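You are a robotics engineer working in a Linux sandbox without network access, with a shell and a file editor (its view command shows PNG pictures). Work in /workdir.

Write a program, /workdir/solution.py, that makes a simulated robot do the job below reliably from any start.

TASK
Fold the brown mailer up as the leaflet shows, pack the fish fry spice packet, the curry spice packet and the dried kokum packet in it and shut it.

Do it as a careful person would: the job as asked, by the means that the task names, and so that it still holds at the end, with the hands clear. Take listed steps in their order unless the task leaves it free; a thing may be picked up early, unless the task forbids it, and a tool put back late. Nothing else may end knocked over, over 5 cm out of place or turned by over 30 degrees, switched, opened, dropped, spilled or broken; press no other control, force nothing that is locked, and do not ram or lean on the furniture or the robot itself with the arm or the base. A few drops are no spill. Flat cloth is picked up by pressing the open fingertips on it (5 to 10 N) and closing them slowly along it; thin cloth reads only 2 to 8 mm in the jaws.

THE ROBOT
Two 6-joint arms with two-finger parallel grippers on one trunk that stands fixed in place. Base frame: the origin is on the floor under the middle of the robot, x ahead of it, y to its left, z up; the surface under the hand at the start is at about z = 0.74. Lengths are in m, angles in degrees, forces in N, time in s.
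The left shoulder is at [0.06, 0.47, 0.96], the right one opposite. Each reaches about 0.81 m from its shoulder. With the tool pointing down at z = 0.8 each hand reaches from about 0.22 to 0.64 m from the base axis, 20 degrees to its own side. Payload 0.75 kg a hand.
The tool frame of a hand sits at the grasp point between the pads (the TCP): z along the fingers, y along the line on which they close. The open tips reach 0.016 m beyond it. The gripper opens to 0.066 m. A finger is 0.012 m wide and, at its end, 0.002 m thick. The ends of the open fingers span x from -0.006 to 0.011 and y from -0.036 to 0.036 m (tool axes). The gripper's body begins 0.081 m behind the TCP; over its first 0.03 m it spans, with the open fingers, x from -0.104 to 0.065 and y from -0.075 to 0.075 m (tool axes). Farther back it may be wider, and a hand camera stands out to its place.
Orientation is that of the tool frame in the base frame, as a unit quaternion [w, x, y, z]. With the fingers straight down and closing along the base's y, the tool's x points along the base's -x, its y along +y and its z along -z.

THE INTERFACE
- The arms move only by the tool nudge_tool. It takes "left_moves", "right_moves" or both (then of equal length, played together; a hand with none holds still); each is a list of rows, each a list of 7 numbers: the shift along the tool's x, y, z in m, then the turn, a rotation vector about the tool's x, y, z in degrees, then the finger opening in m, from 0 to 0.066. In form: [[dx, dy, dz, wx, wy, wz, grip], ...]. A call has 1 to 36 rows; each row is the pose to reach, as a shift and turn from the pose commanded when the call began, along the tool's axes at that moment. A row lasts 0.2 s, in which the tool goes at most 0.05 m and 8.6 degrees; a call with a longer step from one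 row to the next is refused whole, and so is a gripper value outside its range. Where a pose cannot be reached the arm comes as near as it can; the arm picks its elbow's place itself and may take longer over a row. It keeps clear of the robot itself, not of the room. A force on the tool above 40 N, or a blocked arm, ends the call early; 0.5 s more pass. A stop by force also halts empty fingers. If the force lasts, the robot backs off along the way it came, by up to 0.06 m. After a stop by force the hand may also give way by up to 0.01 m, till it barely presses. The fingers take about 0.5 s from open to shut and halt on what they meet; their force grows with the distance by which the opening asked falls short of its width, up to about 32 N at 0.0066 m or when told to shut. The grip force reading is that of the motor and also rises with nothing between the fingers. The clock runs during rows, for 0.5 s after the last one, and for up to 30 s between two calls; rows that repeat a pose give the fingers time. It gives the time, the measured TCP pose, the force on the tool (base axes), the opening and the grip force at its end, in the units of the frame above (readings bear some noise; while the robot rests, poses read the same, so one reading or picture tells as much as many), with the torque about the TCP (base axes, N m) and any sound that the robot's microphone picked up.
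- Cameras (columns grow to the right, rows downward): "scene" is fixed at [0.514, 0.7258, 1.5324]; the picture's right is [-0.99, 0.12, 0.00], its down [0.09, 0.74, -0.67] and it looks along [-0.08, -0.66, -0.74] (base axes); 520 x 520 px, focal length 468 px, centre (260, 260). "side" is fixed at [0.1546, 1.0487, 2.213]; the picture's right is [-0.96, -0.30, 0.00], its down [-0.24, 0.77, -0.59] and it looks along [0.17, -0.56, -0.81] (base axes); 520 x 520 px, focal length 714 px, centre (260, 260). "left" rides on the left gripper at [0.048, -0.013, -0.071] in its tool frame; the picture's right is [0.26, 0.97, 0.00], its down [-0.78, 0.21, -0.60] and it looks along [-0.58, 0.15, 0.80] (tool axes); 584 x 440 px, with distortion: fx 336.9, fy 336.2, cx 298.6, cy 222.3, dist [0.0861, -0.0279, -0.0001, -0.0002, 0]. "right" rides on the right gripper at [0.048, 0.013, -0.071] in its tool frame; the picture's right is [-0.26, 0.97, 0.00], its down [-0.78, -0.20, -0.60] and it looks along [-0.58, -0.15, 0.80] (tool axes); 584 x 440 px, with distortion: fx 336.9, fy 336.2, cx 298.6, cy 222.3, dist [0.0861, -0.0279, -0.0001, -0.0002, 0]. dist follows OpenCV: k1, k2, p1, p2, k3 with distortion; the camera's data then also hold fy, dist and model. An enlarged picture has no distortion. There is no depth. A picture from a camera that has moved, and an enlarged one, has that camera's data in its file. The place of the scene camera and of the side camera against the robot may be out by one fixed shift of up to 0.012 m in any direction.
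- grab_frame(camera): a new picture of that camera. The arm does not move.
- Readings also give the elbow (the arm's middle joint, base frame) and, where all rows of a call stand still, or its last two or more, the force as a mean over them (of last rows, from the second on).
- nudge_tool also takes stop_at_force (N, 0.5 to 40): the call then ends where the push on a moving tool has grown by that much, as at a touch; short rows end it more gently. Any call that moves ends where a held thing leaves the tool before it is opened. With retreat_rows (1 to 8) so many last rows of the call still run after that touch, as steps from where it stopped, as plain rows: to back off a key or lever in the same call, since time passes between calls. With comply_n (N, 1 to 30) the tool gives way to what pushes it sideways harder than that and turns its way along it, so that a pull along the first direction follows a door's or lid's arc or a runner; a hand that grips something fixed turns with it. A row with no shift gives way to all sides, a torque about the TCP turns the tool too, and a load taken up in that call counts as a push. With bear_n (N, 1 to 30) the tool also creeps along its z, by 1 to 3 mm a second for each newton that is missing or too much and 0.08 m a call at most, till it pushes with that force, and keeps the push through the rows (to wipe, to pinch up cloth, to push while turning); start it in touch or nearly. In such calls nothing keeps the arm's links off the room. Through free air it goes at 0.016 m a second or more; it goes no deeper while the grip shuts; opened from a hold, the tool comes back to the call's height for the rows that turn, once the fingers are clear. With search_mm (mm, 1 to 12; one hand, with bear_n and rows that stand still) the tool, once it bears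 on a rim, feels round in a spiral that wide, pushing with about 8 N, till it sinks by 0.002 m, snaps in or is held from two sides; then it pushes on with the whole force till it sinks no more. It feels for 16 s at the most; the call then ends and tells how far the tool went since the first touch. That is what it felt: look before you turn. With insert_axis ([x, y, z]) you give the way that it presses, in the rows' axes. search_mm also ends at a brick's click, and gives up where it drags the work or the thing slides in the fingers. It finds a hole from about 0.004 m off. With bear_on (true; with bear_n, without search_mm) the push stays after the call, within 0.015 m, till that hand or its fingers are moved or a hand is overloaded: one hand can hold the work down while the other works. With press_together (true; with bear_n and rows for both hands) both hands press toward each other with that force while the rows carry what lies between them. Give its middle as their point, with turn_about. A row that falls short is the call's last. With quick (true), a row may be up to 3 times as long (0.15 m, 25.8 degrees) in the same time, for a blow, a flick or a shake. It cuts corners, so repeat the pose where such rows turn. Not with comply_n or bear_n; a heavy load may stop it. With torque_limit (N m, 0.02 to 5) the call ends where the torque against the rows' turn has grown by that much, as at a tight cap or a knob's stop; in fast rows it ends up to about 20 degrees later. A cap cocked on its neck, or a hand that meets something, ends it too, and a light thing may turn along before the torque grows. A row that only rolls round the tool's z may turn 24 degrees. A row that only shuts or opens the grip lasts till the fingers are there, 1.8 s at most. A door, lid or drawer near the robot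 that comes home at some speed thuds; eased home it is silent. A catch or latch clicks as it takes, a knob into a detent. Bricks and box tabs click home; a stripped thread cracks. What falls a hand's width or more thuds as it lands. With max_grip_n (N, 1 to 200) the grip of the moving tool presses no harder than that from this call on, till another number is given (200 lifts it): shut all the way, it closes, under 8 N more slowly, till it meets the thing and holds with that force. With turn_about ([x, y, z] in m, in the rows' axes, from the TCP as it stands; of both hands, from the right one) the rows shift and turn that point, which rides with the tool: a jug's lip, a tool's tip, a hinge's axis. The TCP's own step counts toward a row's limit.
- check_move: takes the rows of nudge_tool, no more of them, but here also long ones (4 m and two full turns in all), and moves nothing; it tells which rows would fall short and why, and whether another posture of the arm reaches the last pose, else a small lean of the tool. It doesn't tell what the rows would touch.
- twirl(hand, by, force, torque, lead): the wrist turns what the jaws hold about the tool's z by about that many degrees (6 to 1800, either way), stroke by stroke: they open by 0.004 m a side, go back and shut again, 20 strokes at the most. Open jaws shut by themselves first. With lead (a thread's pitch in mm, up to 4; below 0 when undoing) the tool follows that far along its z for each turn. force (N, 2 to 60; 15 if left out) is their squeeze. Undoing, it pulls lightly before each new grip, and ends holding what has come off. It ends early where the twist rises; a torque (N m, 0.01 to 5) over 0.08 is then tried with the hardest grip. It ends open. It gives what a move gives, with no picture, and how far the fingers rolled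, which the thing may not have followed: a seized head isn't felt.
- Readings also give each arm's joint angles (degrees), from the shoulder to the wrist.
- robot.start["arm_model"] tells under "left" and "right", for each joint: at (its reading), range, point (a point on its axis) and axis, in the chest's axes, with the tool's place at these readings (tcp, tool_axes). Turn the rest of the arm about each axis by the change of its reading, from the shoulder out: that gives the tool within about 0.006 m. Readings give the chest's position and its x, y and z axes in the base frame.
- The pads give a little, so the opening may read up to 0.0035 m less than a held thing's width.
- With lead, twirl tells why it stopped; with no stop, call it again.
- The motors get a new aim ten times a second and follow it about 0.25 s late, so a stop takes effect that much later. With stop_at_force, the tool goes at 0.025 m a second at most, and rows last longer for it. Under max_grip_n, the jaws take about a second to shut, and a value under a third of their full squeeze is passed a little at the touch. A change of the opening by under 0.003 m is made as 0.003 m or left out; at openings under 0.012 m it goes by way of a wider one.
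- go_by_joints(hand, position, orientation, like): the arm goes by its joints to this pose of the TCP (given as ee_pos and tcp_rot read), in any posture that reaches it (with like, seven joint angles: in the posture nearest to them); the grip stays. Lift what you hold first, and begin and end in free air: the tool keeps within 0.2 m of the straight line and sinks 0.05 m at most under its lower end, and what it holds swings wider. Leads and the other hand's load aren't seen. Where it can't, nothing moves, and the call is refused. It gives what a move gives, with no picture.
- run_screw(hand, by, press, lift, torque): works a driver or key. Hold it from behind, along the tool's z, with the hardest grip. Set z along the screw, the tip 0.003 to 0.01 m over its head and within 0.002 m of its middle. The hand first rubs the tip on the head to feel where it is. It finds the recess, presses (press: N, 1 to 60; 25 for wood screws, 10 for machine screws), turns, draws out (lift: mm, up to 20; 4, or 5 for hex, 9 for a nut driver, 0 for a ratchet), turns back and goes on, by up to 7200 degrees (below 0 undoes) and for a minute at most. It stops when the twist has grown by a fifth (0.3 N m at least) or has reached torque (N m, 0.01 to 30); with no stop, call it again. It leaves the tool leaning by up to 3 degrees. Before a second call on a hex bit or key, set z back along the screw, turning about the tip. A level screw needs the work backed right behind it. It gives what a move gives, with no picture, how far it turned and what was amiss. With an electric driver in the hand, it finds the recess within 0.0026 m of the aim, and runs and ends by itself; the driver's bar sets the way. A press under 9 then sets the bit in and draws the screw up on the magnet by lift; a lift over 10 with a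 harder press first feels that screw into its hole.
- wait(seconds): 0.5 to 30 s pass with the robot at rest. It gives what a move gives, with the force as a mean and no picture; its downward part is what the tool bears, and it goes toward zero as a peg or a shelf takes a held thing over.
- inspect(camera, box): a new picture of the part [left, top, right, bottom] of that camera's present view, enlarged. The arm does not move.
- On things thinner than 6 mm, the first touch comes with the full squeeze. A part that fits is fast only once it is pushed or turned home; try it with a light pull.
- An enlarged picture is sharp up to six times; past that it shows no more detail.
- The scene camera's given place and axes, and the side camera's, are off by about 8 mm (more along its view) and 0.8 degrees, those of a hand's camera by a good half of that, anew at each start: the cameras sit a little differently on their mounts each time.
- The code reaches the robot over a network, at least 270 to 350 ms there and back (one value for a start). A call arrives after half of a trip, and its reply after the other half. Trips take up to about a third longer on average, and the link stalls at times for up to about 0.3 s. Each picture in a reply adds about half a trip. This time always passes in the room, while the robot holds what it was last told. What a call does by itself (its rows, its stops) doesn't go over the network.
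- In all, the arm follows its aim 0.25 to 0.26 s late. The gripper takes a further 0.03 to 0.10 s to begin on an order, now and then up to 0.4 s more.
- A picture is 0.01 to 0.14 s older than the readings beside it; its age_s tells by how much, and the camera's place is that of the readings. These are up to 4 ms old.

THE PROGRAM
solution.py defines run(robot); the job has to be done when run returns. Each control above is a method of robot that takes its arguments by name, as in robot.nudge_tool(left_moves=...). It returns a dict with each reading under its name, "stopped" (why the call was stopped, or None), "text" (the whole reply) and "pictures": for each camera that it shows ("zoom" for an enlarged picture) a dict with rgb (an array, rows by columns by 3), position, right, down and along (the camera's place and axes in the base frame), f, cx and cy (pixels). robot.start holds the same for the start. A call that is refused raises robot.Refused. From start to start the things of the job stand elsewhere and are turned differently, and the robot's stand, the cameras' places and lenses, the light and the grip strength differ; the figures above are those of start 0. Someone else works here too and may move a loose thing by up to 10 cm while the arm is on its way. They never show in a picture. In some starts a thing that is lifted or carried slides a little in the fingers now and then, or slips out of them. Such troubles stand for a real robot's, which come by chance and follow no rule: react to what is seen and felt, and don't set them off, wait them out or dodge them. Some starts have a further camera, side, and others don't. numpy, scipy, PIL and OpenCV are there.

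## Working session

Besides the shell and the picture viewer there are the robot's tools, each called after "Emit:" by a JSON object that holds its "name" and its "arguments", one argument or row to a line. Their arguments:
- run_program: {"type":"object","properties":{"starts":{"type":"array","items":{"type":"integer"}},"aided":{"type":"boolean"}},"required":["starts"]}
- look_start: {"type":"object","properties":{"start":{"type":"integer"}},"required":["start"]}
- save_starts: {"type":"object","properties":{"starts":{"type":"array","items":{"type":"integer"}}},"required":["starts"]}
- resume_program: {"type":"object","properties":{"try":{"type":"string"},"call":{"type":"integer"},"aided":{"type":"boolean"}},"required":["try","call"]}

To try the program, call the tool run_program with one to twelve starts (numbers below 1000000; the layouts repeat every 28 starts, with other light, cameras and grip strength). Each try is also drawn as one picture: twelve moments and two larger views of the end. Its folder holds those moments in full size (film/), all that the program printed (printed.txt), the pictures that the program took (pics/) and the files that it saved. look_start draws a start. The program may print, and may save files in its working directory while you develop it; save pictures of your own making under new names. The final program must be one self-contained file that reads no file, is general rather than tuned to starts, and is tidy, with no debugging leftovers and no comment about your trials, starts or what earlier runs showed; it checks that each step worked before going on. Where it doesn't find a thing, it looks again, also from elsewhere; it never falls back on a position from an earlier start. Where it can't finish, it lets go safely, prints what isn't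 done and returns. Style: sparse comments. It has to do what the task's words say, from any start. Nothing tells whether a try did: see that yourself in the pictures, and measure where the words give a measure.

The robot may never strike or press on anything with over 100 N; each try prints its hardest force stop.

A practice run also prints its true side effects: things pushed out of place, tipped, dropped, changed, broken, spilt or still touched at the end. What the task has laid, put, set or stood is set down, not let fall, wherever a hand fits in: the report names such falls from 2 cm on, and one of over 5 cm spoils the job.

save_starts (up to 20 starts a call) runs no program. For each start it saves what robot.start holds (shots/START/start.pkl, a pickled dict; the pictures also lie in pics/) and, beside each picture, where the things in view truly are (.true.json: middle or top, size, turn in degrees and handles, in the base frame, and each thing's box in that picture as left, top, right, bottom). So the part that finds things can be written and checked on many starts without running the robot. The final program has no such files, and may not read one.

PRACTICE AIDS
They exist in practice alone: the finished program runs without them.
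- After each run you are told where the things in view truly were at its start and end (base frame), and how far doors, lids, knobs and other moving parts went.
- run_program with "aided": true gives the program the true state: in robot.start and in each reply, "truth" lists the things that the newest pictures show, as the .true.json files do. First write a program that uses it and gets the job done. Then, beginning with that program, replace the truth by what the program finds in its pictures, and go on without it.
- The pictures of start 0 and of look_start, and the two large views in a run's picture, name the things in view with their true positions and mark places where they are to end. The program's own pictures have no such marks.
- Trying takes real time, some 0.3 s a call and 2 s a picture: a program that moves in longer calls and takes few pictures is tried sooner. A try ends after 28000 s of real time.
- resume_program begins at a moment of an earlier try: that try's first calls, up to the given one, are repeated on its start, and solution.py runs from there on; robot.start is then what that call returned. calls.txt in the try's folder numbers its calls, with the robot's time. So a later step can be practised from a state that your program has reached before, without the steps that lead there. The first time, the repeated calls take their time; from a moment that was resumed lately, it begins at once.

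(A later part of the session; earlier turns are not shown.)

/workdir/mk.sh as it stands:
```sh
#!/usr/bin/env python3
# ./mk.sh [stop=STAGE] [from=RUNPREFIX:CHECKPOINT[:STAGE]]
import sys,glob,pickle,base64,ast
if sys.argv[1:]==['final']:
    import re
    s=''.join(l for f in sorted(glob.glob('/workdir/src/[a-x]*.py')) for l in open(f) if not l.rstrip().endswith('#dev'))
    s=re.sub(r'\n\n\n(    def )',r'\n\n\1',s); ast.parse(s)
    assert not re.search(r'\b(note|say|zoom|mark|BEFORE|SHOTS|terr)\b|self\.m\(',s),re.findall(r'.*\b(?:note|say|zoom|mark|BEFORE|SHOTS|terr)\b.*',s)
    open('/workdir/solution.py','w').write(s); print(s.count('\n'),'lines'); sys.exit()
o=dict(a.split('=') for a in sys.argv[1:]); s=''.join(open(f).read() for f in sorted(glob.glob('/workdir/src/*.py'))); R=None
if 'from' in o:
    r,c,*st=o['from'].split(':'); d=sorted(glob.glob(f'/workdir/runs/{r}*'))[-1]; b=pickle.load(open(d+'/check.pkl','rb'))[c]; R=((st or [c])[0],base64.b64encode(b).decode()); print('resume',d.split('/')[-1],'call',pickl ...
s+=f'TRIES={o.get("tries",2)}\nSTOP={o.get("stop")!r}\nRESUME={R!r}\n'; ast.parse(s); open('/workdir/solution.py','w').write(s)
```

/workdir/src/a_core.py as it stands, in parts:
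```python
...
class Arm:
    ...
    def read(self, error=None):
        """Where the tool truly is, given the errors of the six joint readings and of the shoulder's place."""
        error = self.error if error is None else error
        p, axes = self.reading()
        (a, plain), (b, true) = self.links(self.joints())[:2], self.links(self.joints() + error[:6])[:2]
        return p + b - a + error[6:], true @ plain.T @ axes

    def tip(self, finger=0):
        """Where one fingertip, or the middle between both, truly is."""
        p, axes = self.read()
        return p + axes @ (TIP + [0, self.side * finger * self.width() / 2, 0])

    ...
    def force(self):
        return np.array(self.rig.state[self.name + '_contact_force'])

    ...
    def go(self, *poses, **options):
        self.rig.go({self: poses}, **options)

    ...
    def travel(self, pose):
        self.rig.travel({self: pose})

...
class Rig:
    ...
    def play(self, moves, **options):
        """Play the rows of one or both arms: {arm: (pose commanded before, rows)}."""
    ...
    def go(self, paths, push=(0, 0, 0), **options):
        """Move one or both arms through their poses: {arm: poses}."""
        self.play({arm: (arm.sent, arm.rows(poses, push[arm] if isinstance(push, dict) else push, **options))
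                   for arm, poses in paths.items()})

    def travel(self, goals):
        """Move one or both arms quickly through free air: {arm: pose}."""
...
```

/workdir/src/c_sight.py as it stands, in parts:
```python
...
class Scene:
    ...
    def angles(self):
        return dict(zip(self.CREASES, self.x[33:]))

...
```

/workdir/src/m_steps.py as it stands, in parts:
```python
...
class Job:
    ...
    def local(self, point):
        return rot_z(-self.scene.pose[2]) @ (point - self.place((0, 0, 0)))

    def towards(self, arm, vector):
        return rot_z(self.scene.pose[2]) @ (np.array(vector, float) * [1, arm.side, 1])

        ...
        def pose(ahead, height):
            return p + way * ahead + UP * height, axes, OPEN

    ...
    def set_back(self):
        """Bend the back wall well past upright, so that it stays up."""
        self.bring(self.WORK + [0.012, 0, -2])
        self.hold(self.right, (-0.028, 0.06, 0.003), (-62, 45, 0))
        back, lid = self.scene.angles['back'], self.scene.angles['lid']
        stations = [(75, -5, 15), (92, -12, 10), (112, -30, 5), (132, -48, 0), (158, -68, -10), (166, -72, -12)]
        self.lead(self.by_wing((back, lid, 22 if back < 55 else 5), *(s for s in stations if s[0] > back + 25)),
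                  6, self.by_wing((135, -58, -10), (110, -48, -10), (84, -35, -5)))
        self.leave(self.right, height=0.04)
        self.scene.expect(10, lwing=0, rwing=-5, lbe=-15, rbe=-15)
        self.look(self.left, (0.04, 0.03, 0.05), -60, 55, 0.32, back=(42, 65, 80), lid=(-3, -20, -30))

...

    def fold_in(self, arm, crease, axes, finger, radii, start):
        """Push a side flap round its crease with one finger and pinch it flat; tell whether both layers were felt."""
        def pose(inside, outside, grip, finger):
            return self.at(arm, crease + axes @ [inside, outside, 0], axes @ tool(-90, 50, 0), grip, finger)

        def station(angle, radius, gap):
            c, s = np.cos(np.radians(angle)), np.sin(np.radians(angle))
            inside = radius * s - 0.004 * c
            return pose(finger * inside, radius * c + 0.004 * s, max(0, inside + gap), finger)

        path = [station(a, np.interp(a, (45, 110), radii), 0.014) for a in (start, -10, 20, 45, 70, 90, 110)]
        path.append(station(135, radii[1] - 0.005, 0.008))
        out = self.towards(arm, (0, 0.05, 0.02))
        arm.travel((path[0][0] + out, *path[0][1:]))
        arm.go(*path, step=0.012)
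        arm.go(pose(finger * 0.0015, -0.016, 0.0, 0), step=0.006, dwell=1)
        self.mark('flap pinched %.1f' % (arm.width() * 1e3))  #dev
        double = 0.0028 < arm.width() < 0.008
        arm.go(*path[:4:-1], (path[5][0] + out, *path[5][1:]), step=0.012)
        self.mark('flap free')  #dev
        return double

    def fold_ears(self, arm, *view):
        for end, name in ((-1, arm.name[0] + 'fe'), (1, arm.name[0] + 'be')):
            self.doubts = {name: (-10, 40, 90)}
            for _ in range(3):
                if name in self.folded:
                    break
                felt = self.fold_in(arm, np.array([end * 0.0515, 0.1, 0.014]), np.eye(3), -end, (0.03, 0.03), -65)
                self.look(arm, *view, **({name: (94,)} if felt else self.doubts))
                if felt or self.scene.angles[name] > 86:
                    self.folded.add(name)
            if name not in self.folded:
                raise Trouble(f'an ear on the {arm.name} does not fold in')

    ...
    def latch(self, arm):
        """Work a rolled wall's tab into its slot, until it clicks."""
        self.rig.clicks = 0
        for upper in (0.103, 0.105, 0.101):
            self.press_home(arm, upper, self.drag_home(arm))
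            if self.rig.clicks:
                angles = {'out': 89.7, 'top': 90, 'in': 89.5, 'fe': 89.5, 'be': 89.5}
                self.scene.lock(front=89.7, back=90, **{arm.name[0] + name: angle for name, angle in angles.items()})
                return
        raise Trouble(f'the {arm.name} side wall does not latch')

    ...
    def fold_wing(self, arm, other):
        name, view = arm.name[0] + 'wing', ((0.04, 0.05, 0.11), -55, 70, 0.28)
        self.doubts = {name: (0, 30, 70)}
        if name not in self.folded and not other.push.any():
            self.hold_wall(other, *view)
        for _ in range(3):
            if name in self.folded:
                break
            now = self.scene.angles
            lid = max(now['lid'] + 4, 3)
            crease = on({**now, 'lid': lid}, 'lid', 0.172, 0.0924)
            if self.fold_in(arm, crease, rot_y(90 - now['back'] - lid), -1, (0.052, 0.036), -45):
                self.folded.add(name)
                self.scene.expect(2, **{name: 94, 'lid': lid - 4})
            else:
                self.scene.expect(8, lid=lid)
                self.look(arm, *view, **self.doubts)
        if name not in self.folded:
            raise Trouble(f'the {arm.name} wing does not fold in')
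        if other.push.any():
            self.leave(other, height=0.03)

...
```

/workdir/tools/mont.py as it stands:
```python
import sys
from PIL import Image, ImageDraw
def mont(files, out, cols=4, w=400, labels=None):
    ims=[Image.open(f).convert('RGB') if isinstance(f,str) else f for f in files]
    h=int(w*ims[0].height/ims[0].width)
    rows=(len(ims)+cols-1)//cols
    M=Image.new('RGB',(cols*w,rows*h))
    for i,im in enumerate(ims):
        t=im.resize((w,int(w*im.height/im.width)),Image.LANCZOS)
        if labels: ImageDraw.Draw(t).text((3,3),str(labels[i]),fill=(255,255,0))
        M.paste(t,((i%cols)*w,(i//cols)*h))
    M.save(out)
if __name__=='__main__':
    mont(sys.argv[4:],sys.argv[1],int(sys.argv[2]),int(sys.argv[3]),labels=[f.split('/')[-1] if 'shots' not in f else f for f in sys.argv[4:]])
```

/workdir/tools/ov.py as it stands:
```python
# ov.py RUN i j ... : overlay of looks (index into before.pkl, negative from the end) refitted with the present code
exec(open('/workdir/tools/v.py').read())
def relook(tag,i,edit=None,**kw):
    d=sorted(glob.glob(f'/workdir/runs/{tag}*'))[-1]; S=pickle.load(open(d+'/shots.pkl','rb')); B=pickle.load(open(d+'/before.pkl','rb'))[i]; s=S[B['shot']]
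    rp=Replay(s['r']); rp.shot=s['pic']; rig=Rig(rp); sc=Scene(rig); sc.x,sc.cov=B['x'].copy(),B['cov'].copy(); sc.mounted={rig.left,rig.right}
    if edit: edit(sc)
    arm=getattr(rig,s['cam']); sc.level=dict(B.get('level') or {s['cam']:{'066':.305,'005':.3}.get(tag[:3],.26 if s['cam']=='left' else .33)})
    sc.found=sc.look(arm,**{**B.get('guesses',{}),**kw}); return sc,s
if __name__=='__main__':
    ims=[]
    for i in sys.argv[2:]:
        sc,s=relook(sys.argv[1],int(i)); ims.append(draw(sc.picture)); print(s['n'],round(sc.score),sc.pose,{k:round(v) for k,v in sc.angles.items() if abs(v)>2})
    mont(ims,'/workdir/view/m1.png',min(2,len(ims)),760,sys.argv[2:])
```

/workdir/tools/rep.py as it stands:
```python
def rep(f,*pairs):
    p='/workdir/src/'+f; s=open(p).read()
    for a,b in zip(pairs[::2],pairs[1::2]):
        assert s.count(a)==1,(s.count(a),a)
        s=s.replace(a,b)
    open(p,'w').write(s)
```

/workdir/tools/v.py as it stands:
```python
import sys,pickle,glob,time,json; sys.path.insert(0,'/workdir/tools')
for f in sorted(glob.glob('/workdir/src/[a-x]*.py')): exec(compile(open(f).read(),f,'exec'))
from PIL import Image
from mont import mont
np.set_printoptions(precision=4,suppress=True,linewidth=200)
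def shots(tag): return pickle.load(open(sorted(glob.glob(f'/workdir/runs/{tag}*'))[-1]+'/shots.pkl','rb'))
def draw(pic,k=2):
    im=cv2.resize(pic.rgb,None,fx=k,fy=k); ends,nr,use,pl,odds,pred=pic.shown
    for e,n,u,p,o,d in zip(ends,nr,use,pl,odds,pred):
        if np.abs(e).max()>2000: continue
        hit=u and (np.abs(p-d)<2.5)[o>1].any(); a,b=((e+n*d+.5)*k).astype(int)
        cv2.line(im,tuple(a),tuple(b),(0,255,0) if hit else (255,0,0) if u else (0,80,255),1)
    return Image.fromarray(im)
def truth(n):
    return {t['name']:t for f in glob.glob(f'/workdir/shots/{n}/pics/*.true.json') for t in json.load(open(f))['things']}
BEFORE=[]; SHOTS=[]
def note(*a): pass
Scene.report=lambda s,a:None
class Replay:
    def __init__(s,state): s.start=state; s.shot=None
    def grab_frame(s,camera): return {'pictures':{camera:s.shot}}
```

```bash
cd /workdir && cat > /tmp/e1.py <<'E'
exec(open('/workdir/tools/rep.py').read())
rep('m_steps.py',"(158, -68, -10), (166, -72, -12)]","(158, -68, -10), (168, -74, -12)]")
rep('m_steps.py',"for upper in (0.103, 0.105, 0.101):","for upper in (0.103, 0.105, 0.101, 0.104, 0.102, 0.106, 0.1):")
E
python3 /tmp/e1.py; ./mk.sh stop=right_ears tries=0 from=073_start13:left_latch3:left_latch
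```

```text
resume 073_start13 call 185
```

Emit:
{"name": "resume_program", "arguments": {
  "try": "073_start13",
  "call": 185,
  "aided": true
}}

```text
start 13: the program ran to its end; ended at 480 s after 57 calls; force stops 3, the hardest at 40 N; side effects: none; picture: runs/074_start13/film.png
truly, at the start (base frame, m): brown mailer middle [0.31, 0.157, 0.741], turned -105.0 degrees; fish fry spice packet middle [0.359, -0.209, 0.752], turned -75.0 degrees; brown mailer inside top [0.314, 0.156, 0.743], turned -105.0 degrees; curry spice packet middle [0.452, -0.19, 0.752], turned -82.0 degrees; dried kokum packet middle [0.545, -0.17, 0.752], turned -76.0 degrees; brown mailer back wall middle [0.395, 0.133, 0.741], turned to -0.0 degrees (shut 90.0, open 0.0); brown mailer lid middle [0.478, 0.11, 0.741], turned to -0.0 degrees (shut 90.0, open 0.0); brown mailer left back ear middle [0.426, 0.252, 0.741], turned to 0.0 degrees (shut 90.0, open 0.0); brown mailer right back ear middle [0.36, 0.015, 0.741], turned to 0.0 degrees (shut 90.0, open 0.0); narrow parcel tray middle [0.452, -0.19, 0.745], turned -78.0 degrees; brown mailer left lid wing middle [0.509, 0.225, 0.741], turned to 0.0 degrees (shut 90.0, open 0.0); brown mailer right lid wing middle [0.445, -0.004, 0.741], turned to 0.0 degrees (shut 90.0, open 0.0); brown mailer left outer wall middle [0.347, 0.292, 0.741], turned to -0.0 degrees (shut 90.0, open 0.0); brown mailer right outer wall middle [0.272, 0.022, 0.741], turned to -0.0 degrees (shut 90.0, open 0.0); brown mailer front wall middle [0.225, 0.18, 0.741], turned to -0.0 degrees (shut 90.0, open 0.0); brown mailer tuck flap middle [0.558, 0.088, 0.741], turned to -0.0 degrees (shut 90.0, open 0.0)
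truly, at the end (base frame, m): brown mailer middle [0.398, 0.23, 0.741], turned -95.0 degrees; fish fry spice packet middle [0.359, -0.209, 0.752], turned -75.0 degrees; brown mailer inside top [0.402, 0.23, 0.743], turned -95.0 degrees; curry spice packet middle [0.452, -0.19, 0.752], turned -82.0 degrees; dried kokum packet middle [0.545, -0.17, 0.752], turned -76.0 degrees; brown mailer left wall top middle [0.406, 0.33, 0.815], turned to 80.5 degrees (shut 90.0, open 0.0); brown mailer left lid wing middle [0.488, 0.342, 0.855], turned to -3.6 degrees (shut 90.0, open 0.0); brown mailer right front ear middle [0.336, 0.112, 0.777], turned to -0.5 degrees (shut 90.0, open 0.0); brown mailer left outer wall middle [0.407, 0.333, 0.778], turned to 89.7 degrees (shut 90.0, open 0.0); brown mailer left inner wall middle [0.406, 0.326, 0.78], turned to 98.9 degrees (shut 90.0, open 0.0); brown mailer left front ear middle [0.377, 0.332, 0.777], turned to 89.5 degrees (shut 90.0, open 0.0); brown mailer left back ear middle [0.436, 0.327, 0.777], turned to 89.5 degrees (shut 90.0, open 0.0); brown mailer right lid wing middle [0.47, 0.105, 0.855], turned to -7.3 degrees (shut 90.0, open 0.0); brown mailer right outer wall middle [0.386, 0.09, 0.742], turned to 0.1 degrees (shut 90.0, open 0.0); brown mailer right back ear middle [0.445, 0.103, 0.776], turned to -11.5 degrees (shut 90.0, open 0.0); brown mailer right wall top middle [0.383, 0.051, 0.742], turned to 0.8 degrees (shut 90.0, open 0.0)
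truly, parts that move: brown mailer back wall turns from 90 (shut) to 0 (open) degrees: -0 at the start, -0 to 146.5 on the way, 88.1 at the end; brown mailer lid turns from 90 (shut) to 0 (open) degrees: -0 at the start, -55.8 to 0.5 on the way, -29.5 at the end; brown mailer left back ear turns from 90 (shut) to 0 (open) degrees: 0 at the start, -27.1 to 172 on the way, 89.5 at the end; brown mailer right back ear turns from 90 (shut) to 0 (open) degrees: 0 at the start, -27.1 to 0.1 on the way, -11.5 at the end; brown mailer left lid wing turns from 90 (shut) to 0 (open) degrees: 0 at the start, -19.4 to 58.9 on the way, -3.6 at the end; brown mailer right lid wing turns from 90 (shut) to 0 (open) degrees: 0 at the start, -18.9 to 1.4 on the way, -7.3 at the end; brown mailer left outer wall turns from 90 (shut) to 0 (open) degrees: -0 at the start, -0.3 to 90.3 on the way, 89.7 at the end; brown mailer right outer wall turns from 90 (shut) to 0 (open) degrees: -0 at the start, -0 to 2.1 on the way, 0.1 at the end
```

```bash
cd /workdir && grep -E 'pressed|>>' runs/074_start13/notes.txt | sed -E 's/ (lfe|lbe|rfe|rbe|rout|rtop|rin|rwing|lwing|tuck|lid)=[-0-9()?]+//g' | cut -c1-170; for r in 072_start6 073_start19 073_start20; do echo $r; grep -E 'pressed up' runs/$r/notes.txt | sed -E 's/ (lfe|lbe|rfe|rbe|rout|rwing|lwing|tuck|lid)=[-0-9()?]+//g' | cut -c1-170; done
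```

```text
185 358s >> left_latch
195 pressed up [ 32.6 102.7  78.6] low [-9.9 94.  55.8] F [-5. -8. 28.] click 0 | 402 227 -1 -8/0 back=79 front=89 lin=112 lout=90 ltop=68
197 pressed up [ 29.6 100.7  77.2] low [-13.1  95.2  54.6] F [-6. -7. 29.] click 0 | 401 228 -1 -7/0 back=80 front=89 lin=110 lout=90 ltop=70
209 pressed up [ 32.9 104.1  77.9] low [-10.3  95.4  54.9] F [-2. -8. 28.] click 0 | 400 229 -1 -6/0 back=80 front=89 lin=110 lout=90 ltop=70
211 pressed up [ 30.  101.6  76.2] low [-13.1  96.1  53.4] F [-8. -8. 31.] click 0 | 400 229 -1 -6/0 back=80 front=88 lin=107 lout=90 ltop=73
223 pressed up [ 32.6 104.3  77.4] low [-10.3  95.9  54.5] F [-4. -7. 29.] click 0 | 399 229 -1 -5/0 back=80 front=88 lin=107 lout=90 ltop=72
225 pressed up [ 30.4 102.2  75.8] low [-12.3  96.7  53.3] F [-7. -8. 27.] click 0 | 399 230 -1 -5/0 back=81 front=88 lin=101 lout=90 ltop=79
237 pressed up [ 32.6 104.8  76.8] low [-10.3  96.2  54.1] F [-2. -8. 28.] click 1 | 398 229 -1 -5/0 back=81 front=89 lin=100 lout=90 ltop=81
242 480s >> right_ears
072_start6
156 pressed up [ 31.8 100.3  76.8] low [-11.9  91.9  53.6] F [-5. -8. 28.] click 0 | 405 229 -1 -9/0 back=80 front=89 lin=110 lout=90 ltop=70
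158 pressed up [30.2 98.4 75.6] low [-13.4  92.9  52.7] F [ -5. -10.  24.] click 0 | 405 230 -1 -8/0 back=80 front=88 lin=109 lout=90 ltop=71
170 pressed up [ 31.7 102.   76.1] low [-11.1  93.5  53.5] F [-4. -8. 23.] click 0 | 404 231 -1 -8/0 back=81 front=88 lin=106 lout=90 ltop=74
172 pressed up [30.3 99.8 74.3] low [-13.   94.3  51.5] F [ -5. -10.  24.] click 0 | 403 232 -1 -7/0 back=81 front=88 lin=101 lout=90 ltop=79
184 pressed up [ 31.2 103.2  75.1] low [-12.   94.6  52.4] F [-3. -9. 25.] click 1 | 402 232 -1 -6/0 back=81 front=89 lin=99 lout=90 ltop=81
248 pressed up [ 28.3 -97.9  75.6] low [-15.  -90.   52.3] F [-4.  4. 26.] click 1 | 329 113 -1 2/0 lin=85 lout=90 ltop=95 rin=86 rtop=95
073_start19
157 pressed up [31.1 98.5 76.4] low [-12.1  90.2  53.5] F [-4. -7. 28.] click 0 | 382 230 -1 -5/0 back=81 front=90 lin=106 lout=90 ltop=70
159 pressed up [28.5 99.1 74.4] low [-14.5  93.6  52. ] F [-6. -9. 25.] click 0 | 379 233 -1 -3/0 back=81 front=89 lin=102 lout=90 ltop=78
171 pressed up [ 31.  102.4  75. ] low [-11.7  94.4  52.4] F [ -2. -10.  24.] click 1 | 378 233 -1 -3/0 back=81 front=89 lin=100 lout=90 ltop=80
238 pressed up [ 30.6 -99.7  74.6] low [-13.  -92.1  51.1] F [-2.  2. 24.] click 1 | 326 111 -1 2/0 lin=85 lout=90 ltop=95 rin=85 rtop=95
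073_start20
164 pressed up [31.3 99.4 76. ] low [-11.6  91.   53.5] F [-3. -8. 24.] click 0 | 401 215 -1 -10/0 back=81 front=89 lin=102 lout=90 ltop=78
166 pressed up [29.7 97.6 74.4] low [-13.5  91.9  51.8] F [-4. -8. 26.] click 1 | 400 216 -1 -10/0 back=81 front=89 lin=99 lout=90 ltop=81
234 pressed up [ 29.  -98.3  76.3] low [-13.4 -90.3  53.1] F [-2. 10. 27.] click 1 | 325 110 -1 2/0 lin=85 lout=90 ltop=95 rin=86 rtop=95
```

```bash
cd /workdir && cp src/m_steps.py /tmp/m_steps.keep && cat > /tmp/e1.py <<'E'
exec(open('/workdir/tools/rep.py').read())
rep('m_steps.py',"""        arm.go(*path, step=0.012)
        arm.go(pose(finger * 0.0015""","""        for k, st in enumerate(path):
            arm.go(st, step=0.012); self.mark('st%d tip %s err %s F %s' % (k, ((self.local(arm.tip(finger)) * [1, arm.side, 1] - crease) * 1e3).round(), ((arm.read()[0] - arm.aim[0]) * 1e3).round(), arm.force().round()), arm.name)
        arm.go(pose(finger * 0.0015""")
E
python3 /tmp/e1.py; ./mk.sh stop=shut tries=0 from=073_start20:right_wing; cp /tmp/m_steps.keep src/m_steps.py
```

```text
resume 073_start20 call 314
```

Emit:
{"name": "resume_program", "arguments": {
  "try": "073_start20",
  "call": 314,
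  "aided": true
}}

```text
start 20: the program ran to its end; ended at 681 s after 48 calls; force stops 0; side effects: none; picture: runs/075_start20/film.png
truly, at the start (base frame, m): brown mailer middle [0.38, 0.21, 0.741], turned -78.0 degrees; fish fry spice packet middle [0.288, -0.203, 0.752], turned -95.0 degrees; brown mailer inside top [0.384, 0.21, 0.743], turned -78.0 degrees; curry spice packet middle [0.382, -0.217, 0.752], turned -102.0 degrees; dried kokum packet middle [0.476, -0.23, 0.752], turned -96.0 degrees; narrow parcel tray middle [0.382, -0.217, 0.745], turned -98.0 degrees; brown mailer front wall middle [0.294, 0.192, 0.741], turned to -0.0 degrees (shut 90.0, open 0.0); brown mailer back wall middle [0.466, 0.228, 0.741], turned to -0.0 degrees (shut 90.0, open 0.0); brown mailer right outer wall middle [0.409, 0.073, 0.741], turned to -0.0 degrees (shut 90.0, open 0.0); brown mailer right front ear middle [0.32, 0.072, 0.741], turned to -0.0 degrees (shut 90.0, open 0.0); brown mailer right back ear middle [0.49, 0.107, 0.741], turned to 0.0 degrees (shut 90.0, open 0.0); brown mailer left outer wall middle [0.352, 0.347, 0.741], turned to -0.0 degrees (shut 90.0, open 0.0); brown mailer left front ear middle [0.27, 0.312, 0.741], turned to -0.0 degrees (shut 90.0, open 0.0); brown mailer right wall top middle [0.417, 0.034, 0.741], turned to 0.0 degrees (shut 90.0, open 0.0); brown mailer left back ear middle [0.44, 0.347, 0.741], turned to 0.0 degrees (shut 90.0, open 0.0); brown mailer right inner wall middle [0.425, -0.005, 0.741], turned to 0.0 degrees (shut 90.0, open 0.0)
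truly, at the end (base frame, m): brown mailer middle [0.31, 0.106, 0.741], turned -95.0 degrees; fish fry spice packet middle [0.312, 0.108, 0.751], turned -93.0 degrees; brown mailer inside top [0.314, 0.105, 0.743], turned -95.0 degrees; curry spice packet middle [0.309, 0.104, 0.767], turned -94.0 degrees; dried kokum packet middle [0.308, 0.102, 0.783], turned -94.0 degrees; brown mailer left lid wing middle [0.338, 0.194, 0.861], turned to 93.4 degrees (shut 90.0, open 0.0); brown mailer left wall top middle [0.319, 0.205, 0.814], turned to 94.9 degrees (shut 90.0, open 0.0); brown mailer left front ear middle [0.29, 0.208, 0.777], turned to 89.5 degrees (shut 90.0, open 0.0); brown mailer left inner wall middle [0.318, 0.202, 0.778], turned to 85.2 degrees (shut 90.0, open 0.0); brown mailer left outer wall middle [0.319, 0.209, 0.778], turned to 89.7 degrees (shut 90.0, open 0.0); brown mailer left back ear middle [0.347, 0.203, 0.776], turned to 89.5 degrees (shut 90.0, open 0.0); brown mailer tuck flap middle [0.32, 0.105, 0.92], turned to 73.9 degrees (shut 90.0, open 0.0); brown mailer lid middle [0.357, 0.101, 0.864], turned to 4.1 degrees (shut 90.0, open 0.0); brown mailer front wall middle [0.258, 0.11, 0.778], turned to 89.6 degrees (shut 90.0, open 0.0); brown mailer back wall middle [0.361, 0.101, 0.778], turned to 90.5 degrees (shut 90.0, open 0.0); brown mailer right lid wing middle [0.322, 0.013, 0.861], turned to 92.4 degrees (shut 90.0, open 0.0)
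truly, parts that move: brown mailer front wall turns from 90 (shut) to 0 (open) degrees: -0 at the start, -0 to 137.7 on the way, 89.6 at the end; brown mailer back wall turns from 90 (shut) to 0 (open) degrees: -0 at the start, -0 to 150 on the way, 90.5 at the end; brown mailer right outer wall turns from 90 (shut) to 0 (open) degrees: -0 at the start, -0.1 to 90.3 on the way, 89.6 at the end; brown mailer right front ear turns from 90 (shut) to 0 (open) degrees: -0 at the start, -5.5 to 172 on the way, 89.5 at the end; brown mailer right back ear turns from 90 (shut) to 0 (open) degrees: 0 at the start, -37 to 172 on the way, 89.5 at the end; brown mailer left outer wall turns from 90 (shut) to 0 (open) degrees: -0 at the start, -0 to 90.4 on the way, 89.7 at the end; brown mailer left front ear turns from 90 (shut) to 0 (open) degrees: -0 at the start, -5.8 to 172 on the way, 89.5 at the end; brown mailer right wall top turns from 90 (shut) to 0 (open) degrees: 0 at the start, -0.2 to 98.8 on the way, 94.3 at the end
```

```bash
cd /workdir && sed -E 's/ (lfe|lbe|lout|ltop|lin|rfe|rbe|rout|rtop|rin|front|lwing|tuck)=[-0-9()?]+//g' runs/075_start20/notes.txt | cut -c1-150 | head -28; python3 - <<'E'
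exec(open('/workdir/tools/v.py').read())
S=[s for s in shots('075_start20') if s['cam']=='right']
print([s['n'] for s in S])
mont([Image.fromarray(s['pic']['rgb']) for s in S[2:8]],'/workdir/view/m1.png',3,480,[str(s['n']) for s in S[2:8]])
E
```

```text
314 618s >> right_wing
319 look r 108/m93 3 3 1.4 back=90(90) rwing=-10
hold off [0. 3. 4.]
322 st0 tip [40. 34.  4.] err [ 1. -0.  1.] F [-2. -1.  1.] | 324 107 -1 2/0 rwing=-8
324 st1 tip [14. 51.  2.] err [ 0. -1.  1.] F [ 3.  3. -1.] | 324 107 -1 2/0 rwing=-2
326 st2 tip [-11.  53.  -0.] err [ 3. -3.  1.] F [ 4.  3. -2.] | 324 107 -1 2/0 rwing=11
328 st3 tip [-28.  45.  -3.] err [ 6. -6.  0.] F [ 4.  0. -2.] | 323 107 0 2/0 rwing=25
330 st4 tip [-34.  26.  -3.] err [ 7. -7.  1.] F [-1. -5.  2.] | 322 107 -1 2/0 rwing=49
332 st5 tip [-27.  14.  -2.] err [ 14. -10.   1.] F [-0. -7.  2.] | 322 107 0 1/0 rwing=47
334 st6 tip [-19.   2.  -0.] err [ 17. -10.   3.] F [ 1. -6.  2.] | 323 107 -1 2/0 lid=22 rwing=24
336 st7 tip [-12. -12.   2.] err [13. -7.  4.] F [-0. -5.  1.] | 323 107 -1 2/0 lid=19 rwing=24
337 flap pinched 0.0 | 323 107 -1 2/0 lid=12 rwing=24
338 flap free | 311 104 -1 -5/0 lid=5 rwing=24
340 look r 63/69/52/m67/m78/m49 3 4 1.0 back=90(91) lid=8(5) rwing=23(24)
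343 st0 tip [39. 34. 10.] err [ 0. -1.  2.] F [-2. -3.  1.] | 311 104 -1 -5/0 lid=5 rwing=24
345 st1 tip [14. 52.  4.] err [ 1. -1.  2.] F [ 2.  2. -2.] | 311 105 -1 -5/0 rwing=24
347 st2 tip [-14.  51.  -2.] err [-0. -1.  1.] F [ 2.  2. -3.] | 311 105 -1 -5/0 rwing=27
349 st3 tip [-30.  40.  -6.] err [ 2. -1.  1.] F [-1. -3.  2.] | 311 105 -1 -5/0 rwing=46
351 st4 tip [-37.  21.  -9.] err [ 4. -2. -1.] F [-1. -4.  1.] | 311 105 -1 -5/0 rwing=71
353 st5 tip [-39.   5.  -8.] err [ 2. -1.  0.] F [-2. -3.  1.] | 311 105 -1 -5/0 rwing=93
355 st6 tip [-34.  -8.  -8.] err [ 0. -1. -1.] F [-2. -4.  2.] | 311 105 0 -5/0 rwing=110
357 st7 tip [-22. -18.  -5.] err [ 2. -1. -0.] F [-2. -4.  1.] | 311 105 0 -5/0 rwing=132
358 flap pinched 4.7 | 310 105 0 -5/0 lid=10 rwing=172
359 flap free | 310 105 -1 -5/0 rwing=92
362 680s >> shut
[319, 322, 324, 326, 328, 330, 332, 334, 336, 340, 343, 345, 347, 349, 351, 353, 355, 357]
```

View /workdir/view/m1.png

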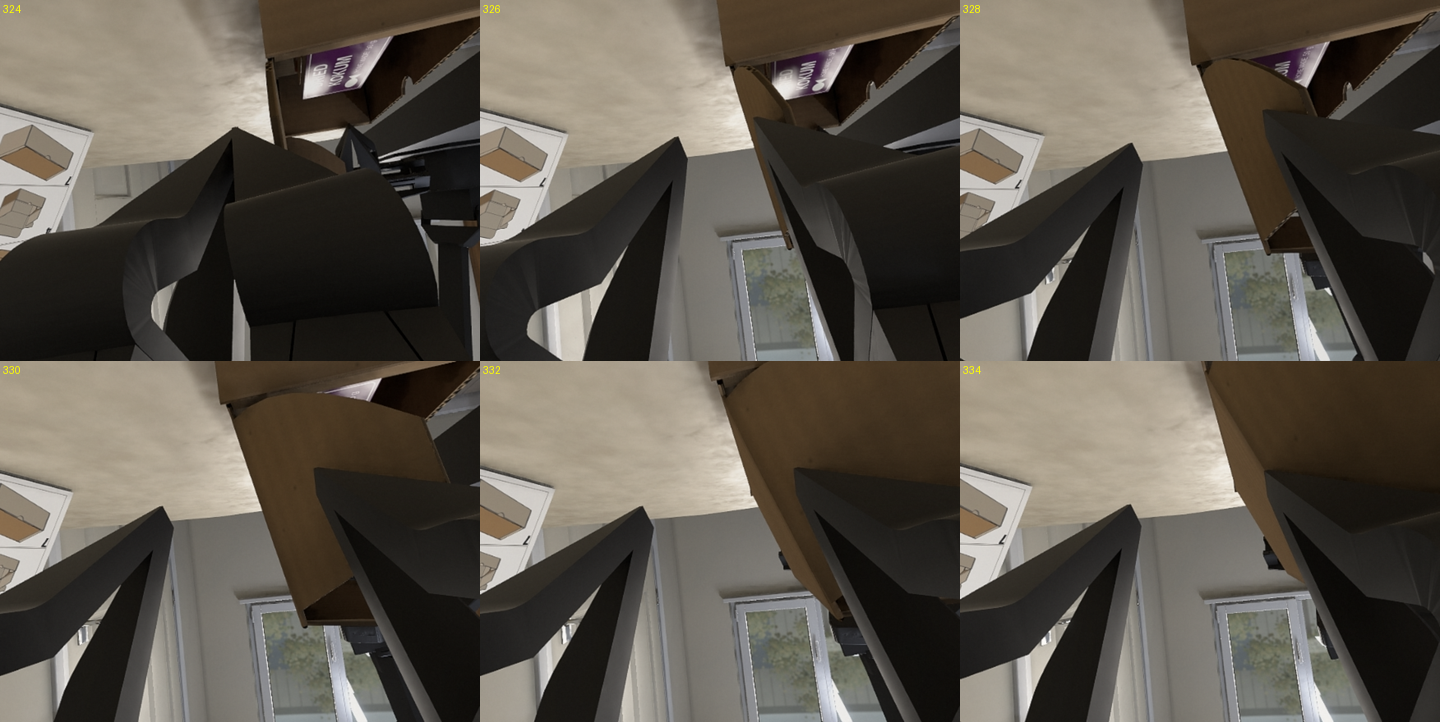

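```bash
cd /workdir && python3 - <<'E'
import glob,re
for d in sorted(glob.glob('runs/073_*')):
    L=open(d+'/notes.txt').read().splitlines(); G=open(d+'/log.txt').read().splitlines(); o=[]
    for l in L:
        if 'flap pinched' in l:
            n=int(l.split()[0]); g=[x for x in G if re.match(str(n-1)+r' \d+s [lr]',x)][-1]
            o.append('%s%s %s'%(g.split()[2],re.sub(r'\s+',' ',re.findall(r'\[(.*?)\]',g)[1]).strip().replace(' ',','),l.split()[3]))
    print(d[5:].ljust(12),' | '.join(o))
E
cat > /tmp/e1.py <<'E'
exec(open('/workdir/tools/rep.py').read())
rep('m_steps.py',"""        path = [station(a, np.interp(a, (45, 110), radii), 0.014) for a in (start, -10, 20, 45, 70, 90, 110)]
        path.append(station(135, radii[1] - 0.005, 0.008))
        out = self.towards(arm, (0, 0.05, 0.02))
        arm.travel((path[0][0] + out, *path[0][1:]))
        arm.go(*path, step=0.012)
""","""        angles = (start, -10, 20, 45, 70, 90, 110, 135)
        path = [station(a, np.interp(a, (45, 110), radii), 0.014) for a in angles[:-1]]
        path.append(station(angles[-1], radii[1] - 0.005, 0.008))
        out = self.towards(arm, (0, 0.05, 0.02))
        arm.travel((path[0][0] + out, *path[0][1:]))
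        first, rows = arm.sent, []
        for a, stop in zip(angles, path):
            way = self.towards(arm, axes @ rot_z(-finger * a) @ [finger, 0, 0])
            rows += arm.rows([stop], way * np.interp(a, (-10, 45, 90, 135), (0, resistance, resistance, 0)), step=0.012)
        self.rig.play({arm: (first, rows)})
""")
rep('m_steps.py',"def fold_in(self, arm, crease, axes, finger, radii, start):","def fold_in(self, arm, crease, axes, finger, radii, start, resistance):")
rep('m_steps.py',"-end, (0.03, 0.03), -65)","-end, (0.03, 0.03), -65, 0.7)")
rep('m_steps.py',"(0.052, 0.036), -45):","(0.052, 0.036), -45, 1.5):")
E
python3 /tmp/e1.py; python3 -c "
import numpy as np
def rot_z(d):
    c,s=np.cos(np.radians(d)),np.sin(np.radians(d)); return np.array([[c,-s,0],[s,c,0],[0,0,1]])
for f in (1,-1): print(rot_z(-f*30)@[f,0,0])"; ./mk.sh tries=1 from=073_start20:right_wing
```

```text
073_start1   l2,4,0 3.5 | l1,5,1 3.7 | r6,-3,1 3.7 | r25,-18,0 0.0 | r2,-2,-1 3.9 | l2,3,-1 4.1 | r3,-3,-1 5.3
073_start12  l1,2,0 3.6 | l2,5,0 3.6 | r5,-3,1 3.8 | r23,-16,3 0.0 | r1,-2,0 4.0 | l3,3,1 3.8 | r3,-4,0 3.8
073_start13  l2,3,0 3.8 | l1,4,0 3.8
073_start14  l0,2,2 3.6 | l1,4,1 3.6 | r7,-4,0 3.6 | r22,-16,-2 0.0 | r5,-3,0 4.4 | l3,5,0 2.8 | l2,2,2 4.0 | r1,-3,0 4.8
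073_start15  l2,5,-1 3.2 | l1,5,1 3.6 | r6,-4,0 3.2 | r22,-14,7 0.0 | r1,-1,-1 4.0 | l5,5,-1 2.2 | l0,2,0 3.6 | r17,-14,0 0.0 | r5,-5,0 3.6
073_start16  l2,5,0 3.2 | l1,4,0 3.6 | r6,-2,0 4.0 | r22,-14,0 0.0 | r2,-2,0 4.4 | l1,3,0 4.4 | r0,-2,-1 4.4
073_start17  
073_start19  l2,3,-1 3.4 | l0,4,0 3.6 | r7,-4,-1 3.6 | r23,-15,-1 0.0 | r3,-3,-1 4.4 | l0,2,-1 4.9 | r0,-2,-1 4.6
073_start20  l2,3,1 3.2 | l1,5,1 3.2 | r7,-4,0 3.4 | r23,-15,-1 0.0 | r3,-2,0 4.0 | l1,3,2 4.1 | r12,-8,3 0.0 | r7,-4,1 0.0 | r2,-1,1 4.7
073_start9   l2,3,0 3.4 | l1,4,1 3.4 | r7,-4,-1 3.6 | r24,-16,2 0.0 | r3,-2,0 3.9 | l1,3,0 4.2 | r2,-3,0 4.5
[ 0.8660254 -0.5        0.       ]
[-0.8660254 -0.5        0.       ]
resume 073_start20 call 314
```

```bash
cd /workdir && cat > /tmp/e1.py <<'E'
exec(open('/workdir/tools/rep.py').read())
rep('m_steps.py',"radii, start, resistance):","radii, start):")
rep('m_steps.py',"-65, 0.7)","-65)")
rep('m_steps.py',"-45, 1.5):","-45):")
rep('m_steps.py',"(0, resistance, resistance, 0)","(0, 1.7, 1.7, 0)")
E
python3 /tmp/e1.py; ./mk.sh tries=1 from=073_start20:right_wing
```

```text
resume 073_start20 call 314
```

Emit:
{"name": "resume_program", "arguments": {
  "try": "073_start20",
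  "call": 314,
  "aided": true
}}

```text
start 20: the program ran to its end; ended at 681 s after 33 calls; force stops 0; side effects: none; picture: runs/076_start20/film.png
truly, at the start (base frame, m): brown mailer middle [0.38, 0.21, 0.741], turned -78.0 degrees; fish fry spice packet middle [0.288, -0.203, 0.752], turned -95.0 degrees; brown mailer inside top [0.384, 0.21, 0.743], turned -78.0 degrees; curry spice packet middle [0.382, -0.217, 0.752], turned -102.0 degrees; dried kokum packet middle [0.476, -0.23, 0.752], turned -96.0 degrees; narrow parcel tray middle [0.382, -0.217, 0.745], turned -98.0 degrees; brown mailer front wall middle [0.294, 0.192, 0.741], turned to -0.0 degrees (shut 90.0, open 0.0); brown mailer back wall middle [0.466, 0.228, 0.741], turned to -0.0 degrees (shut 90.0, open 0.0); brown mailer right outer wall middle [0.409, 0.073, 0.741], turned to -0.0 degrees (shut 90.0, open 0.0); brown mailer right front ear middle [0.32, 0.072, 0.741], turned to -0.0 degrees (shut 90.0, open 0.0); brown mailer right back ear middle [0.49, 0.107, 0.741], turned to 0.0 degrees (shut 90.0, open 0.0); brown mailer left outer wall middle [0.352, 0.347, 0.741], turned to -0.0 degrees (shut 90.0, open 0.0); brown mailer left front ear middle [0.27, 0.312, 0.741], turned to -0.0 degrees (shut 90.0, open 0.0); brown mailer right wall top middle [0.417, 0.034, 0.741], turned to 0.0 degrees (shut 90.0, open 0.0); brown mailer left back ear middle [0.44, 0.347, 0.741], turned to 0.0 degrees (shut 90.0, open 0.0); brown mailer right inner wall middle [0.425, -0.005, 0.741], turned to 0.0 degrees (shut 90.0, open 0.0)
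truly, at the end (base frame, m): brown mailer middle [0.32, 0.11, 0.741], turned -88.0 degrees; fish fry spice packet middle [0.322, 0.113, 0.751], turned -87.0 degrees; curry spice packet middle [0.319, 0.108, 0.767], turned -87.0 degrees; dried kokum packet middle [0.318, 0.106, 0.783], turned -88.0 degrees; brown mailer left wall top middle [0.317, 0.21, 0.814], turned to 94.2 degrees (shut 90.0, open 0.0); narrow parcel tray middle [0.382, -0.217, 0.745], turned -98.0 degrees; brown mailer left outer wall middle [0.317, 0.214, 0.778], turned to 89.6 degrees (shut 90.0, open 0.0); brown mailer left lid wing middle [0.319, 0.201, 0.786], turned to 93.3 degrees (shut 90.0, open 0.0); brown mailer left front ear middle [0.288, 0.209, 0.777], turned to 89.5 degrees (shut 90.0, open 0.0); brown mailer left inner wall middle [0.317, 0.206, 0.778], turned to 85.2 degrees (shut 90.0, open 0.0); brown mailer right wall top middle [0.322, 0.01, 0.814], turned to 93.8 degrees (shut 90.0, open 0.0); brown mailer right outer wall middle [0.322, 0.007, 0.778], turned to 89.6 degrees (shut 90.0, open 0.0); brown mailer right inner wall middle [0.322, 0.014, 0.778], turned to 85.6 degrees (shut 90.0, open 0.0); brown mailer right lid wing middle [0.324, 0.02, 0.786], turned to 93.4 degrees (shut 90.0, open 0.0); brown mailer lid middle [0.32, 0.11, 0.812], turned to 91.4 degrees (shut 90.0, open 0.0); brown mailer front wall middle [0.268, 0.109, 0.778], turned to 89.3 degrees (shut 90.0, open 0.0)
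truly, parts that move: brown mailer front wall turns from 90 (shut) to 0 (open) degrees: -0 at the start, -0 to 89.5 on the way, 89.3 at the end; brown mailer back wall turns from 90 (shut) to 0 (open) degrees: -0 at the start, -0 to 91.1 on the way, 91 at the end; brown mailer right outer wall turns from 90 (shut) to 0 (open) degrees: -0 at the start, -0 to 89.7 on the way, 89.6 at the end; brown mailer right front ear turns from 90 (shut) to 0 (open) degrees: -0 at the start, -0 to 89.5 on the way, 89.5 at the end; brown mailer right back ear turns from 90 (shut) to 0 (open) degrees: 0 at the start, 0 to 89.5 on the way, 89.5 at the end; brown mailer left outer wall turns from 90 (shut) to 0 (open) degrees: -0 at the start, -0 to 89.7 on the way, 89.6 at the end; brown mailer left front ear turns from 90 (shut) to 0 (open) degrees: -0 at the start, -0 to 89.5 on the way, 89.5 at the end; brown mailer right wall top turns from 90 (shut) to 0 (open) degrees: 0 at the start, 0 to 94.8 on the way, 93.8 at the end
```

```bash
cd /workdir && sed -E 's/ (lfe|lbe|lout|ltop|lin|rfe|rbe|rout|rtop|rin|front)=[-0-9()?]+//g' runs/076_start20/notes.txt | grep -v array | cut -c1-150 | head -28; grep -E '^32[01] ' runs/076_start20/log.txt | cut -c1-80
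```

```text
314 618s >> right_wing
319 look r 118/m101 3 4 1.5 back=90(90) tuck=75(75) lwing=93(94)? rwing=-10(-8)
hold off [0. 3. 4.]
322 flap pinched 4.9 | 322 107 -1 1/0 back=89 lid=2 lwing=93 rwing=172 tuck=74
323 flap free | 322 107 -1 1/0 back=90 lwing=93 rwing=94
326 643s >> shut
328 look l 106/m96 3 2 1.2 back=90(90) lid=-3(-2) tuck=74(74) lwing=93(93) rwing=94(94)
330 astride | 322 108 -1 1/0 back=90 lid=-2 lwing=93 rwing=94 tuck=74
331 tuck in | 322 108 -1 1/0 back=91 lid=30 lwing=93 rwing=94 tuck=116
337 pressed 0 | 320 110 -1 2/0 back=91 lid=90 lwing=93 rwing=93 tuck=89
338 left | 320 110 -1 2/0 back=91 lid=91 lwing=93 rwing=93 tuck=88
340 look l 8/10/24/28/m-5/m-8/m15/m17 1 4 0.4 back=90(91) lid=88(91)? tuck=90(88)? lwing=92(93)? rwing=92(93)?
346 680s >> end
END 320 110 -1 2/0 lid=91 lwing=93 rwing=93
320 629s r [430 -74 898] [ 4 -4  1] F [-3 -2  0] w0.0  | 324 107 -1 2/0 back=90 
321 634s r [374  27 875] [ 2 -2  1] F [-2 -4  0] w33.1  | 321 107 0 1/0 front=90
```

```bash
cd /workdir && python3 tools/ov.py 076_start20 -1 -2 | cut -c1-200
```

```text
340 28 [0.3207 0.1136 2.3522] {'front': 90, 'back': 90, 'lid': 88, 'tuck': 90, 'lfe': 90, 'lbe': 90, 'lout': 90, 'ltop': 91, 'lin': 90, 'lwing': 92, 'rfe': 89, 'rbe': 89, 'rout': 90, 'rtop': 89, 'rin'
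328 106 [0.3247 0.1096 2.2044] {'front': 90, 'back': 90, 'lid': -3, 'tuck': 74, 'lfe': 90, 'lbe': 90, 'lout': 90, 'ltop': 91, 'lin': 90, 'lwing': 93, 'rfe': 89, 'rbe': 89, 'rout': 90, 'rtop': 89, 'rin
```

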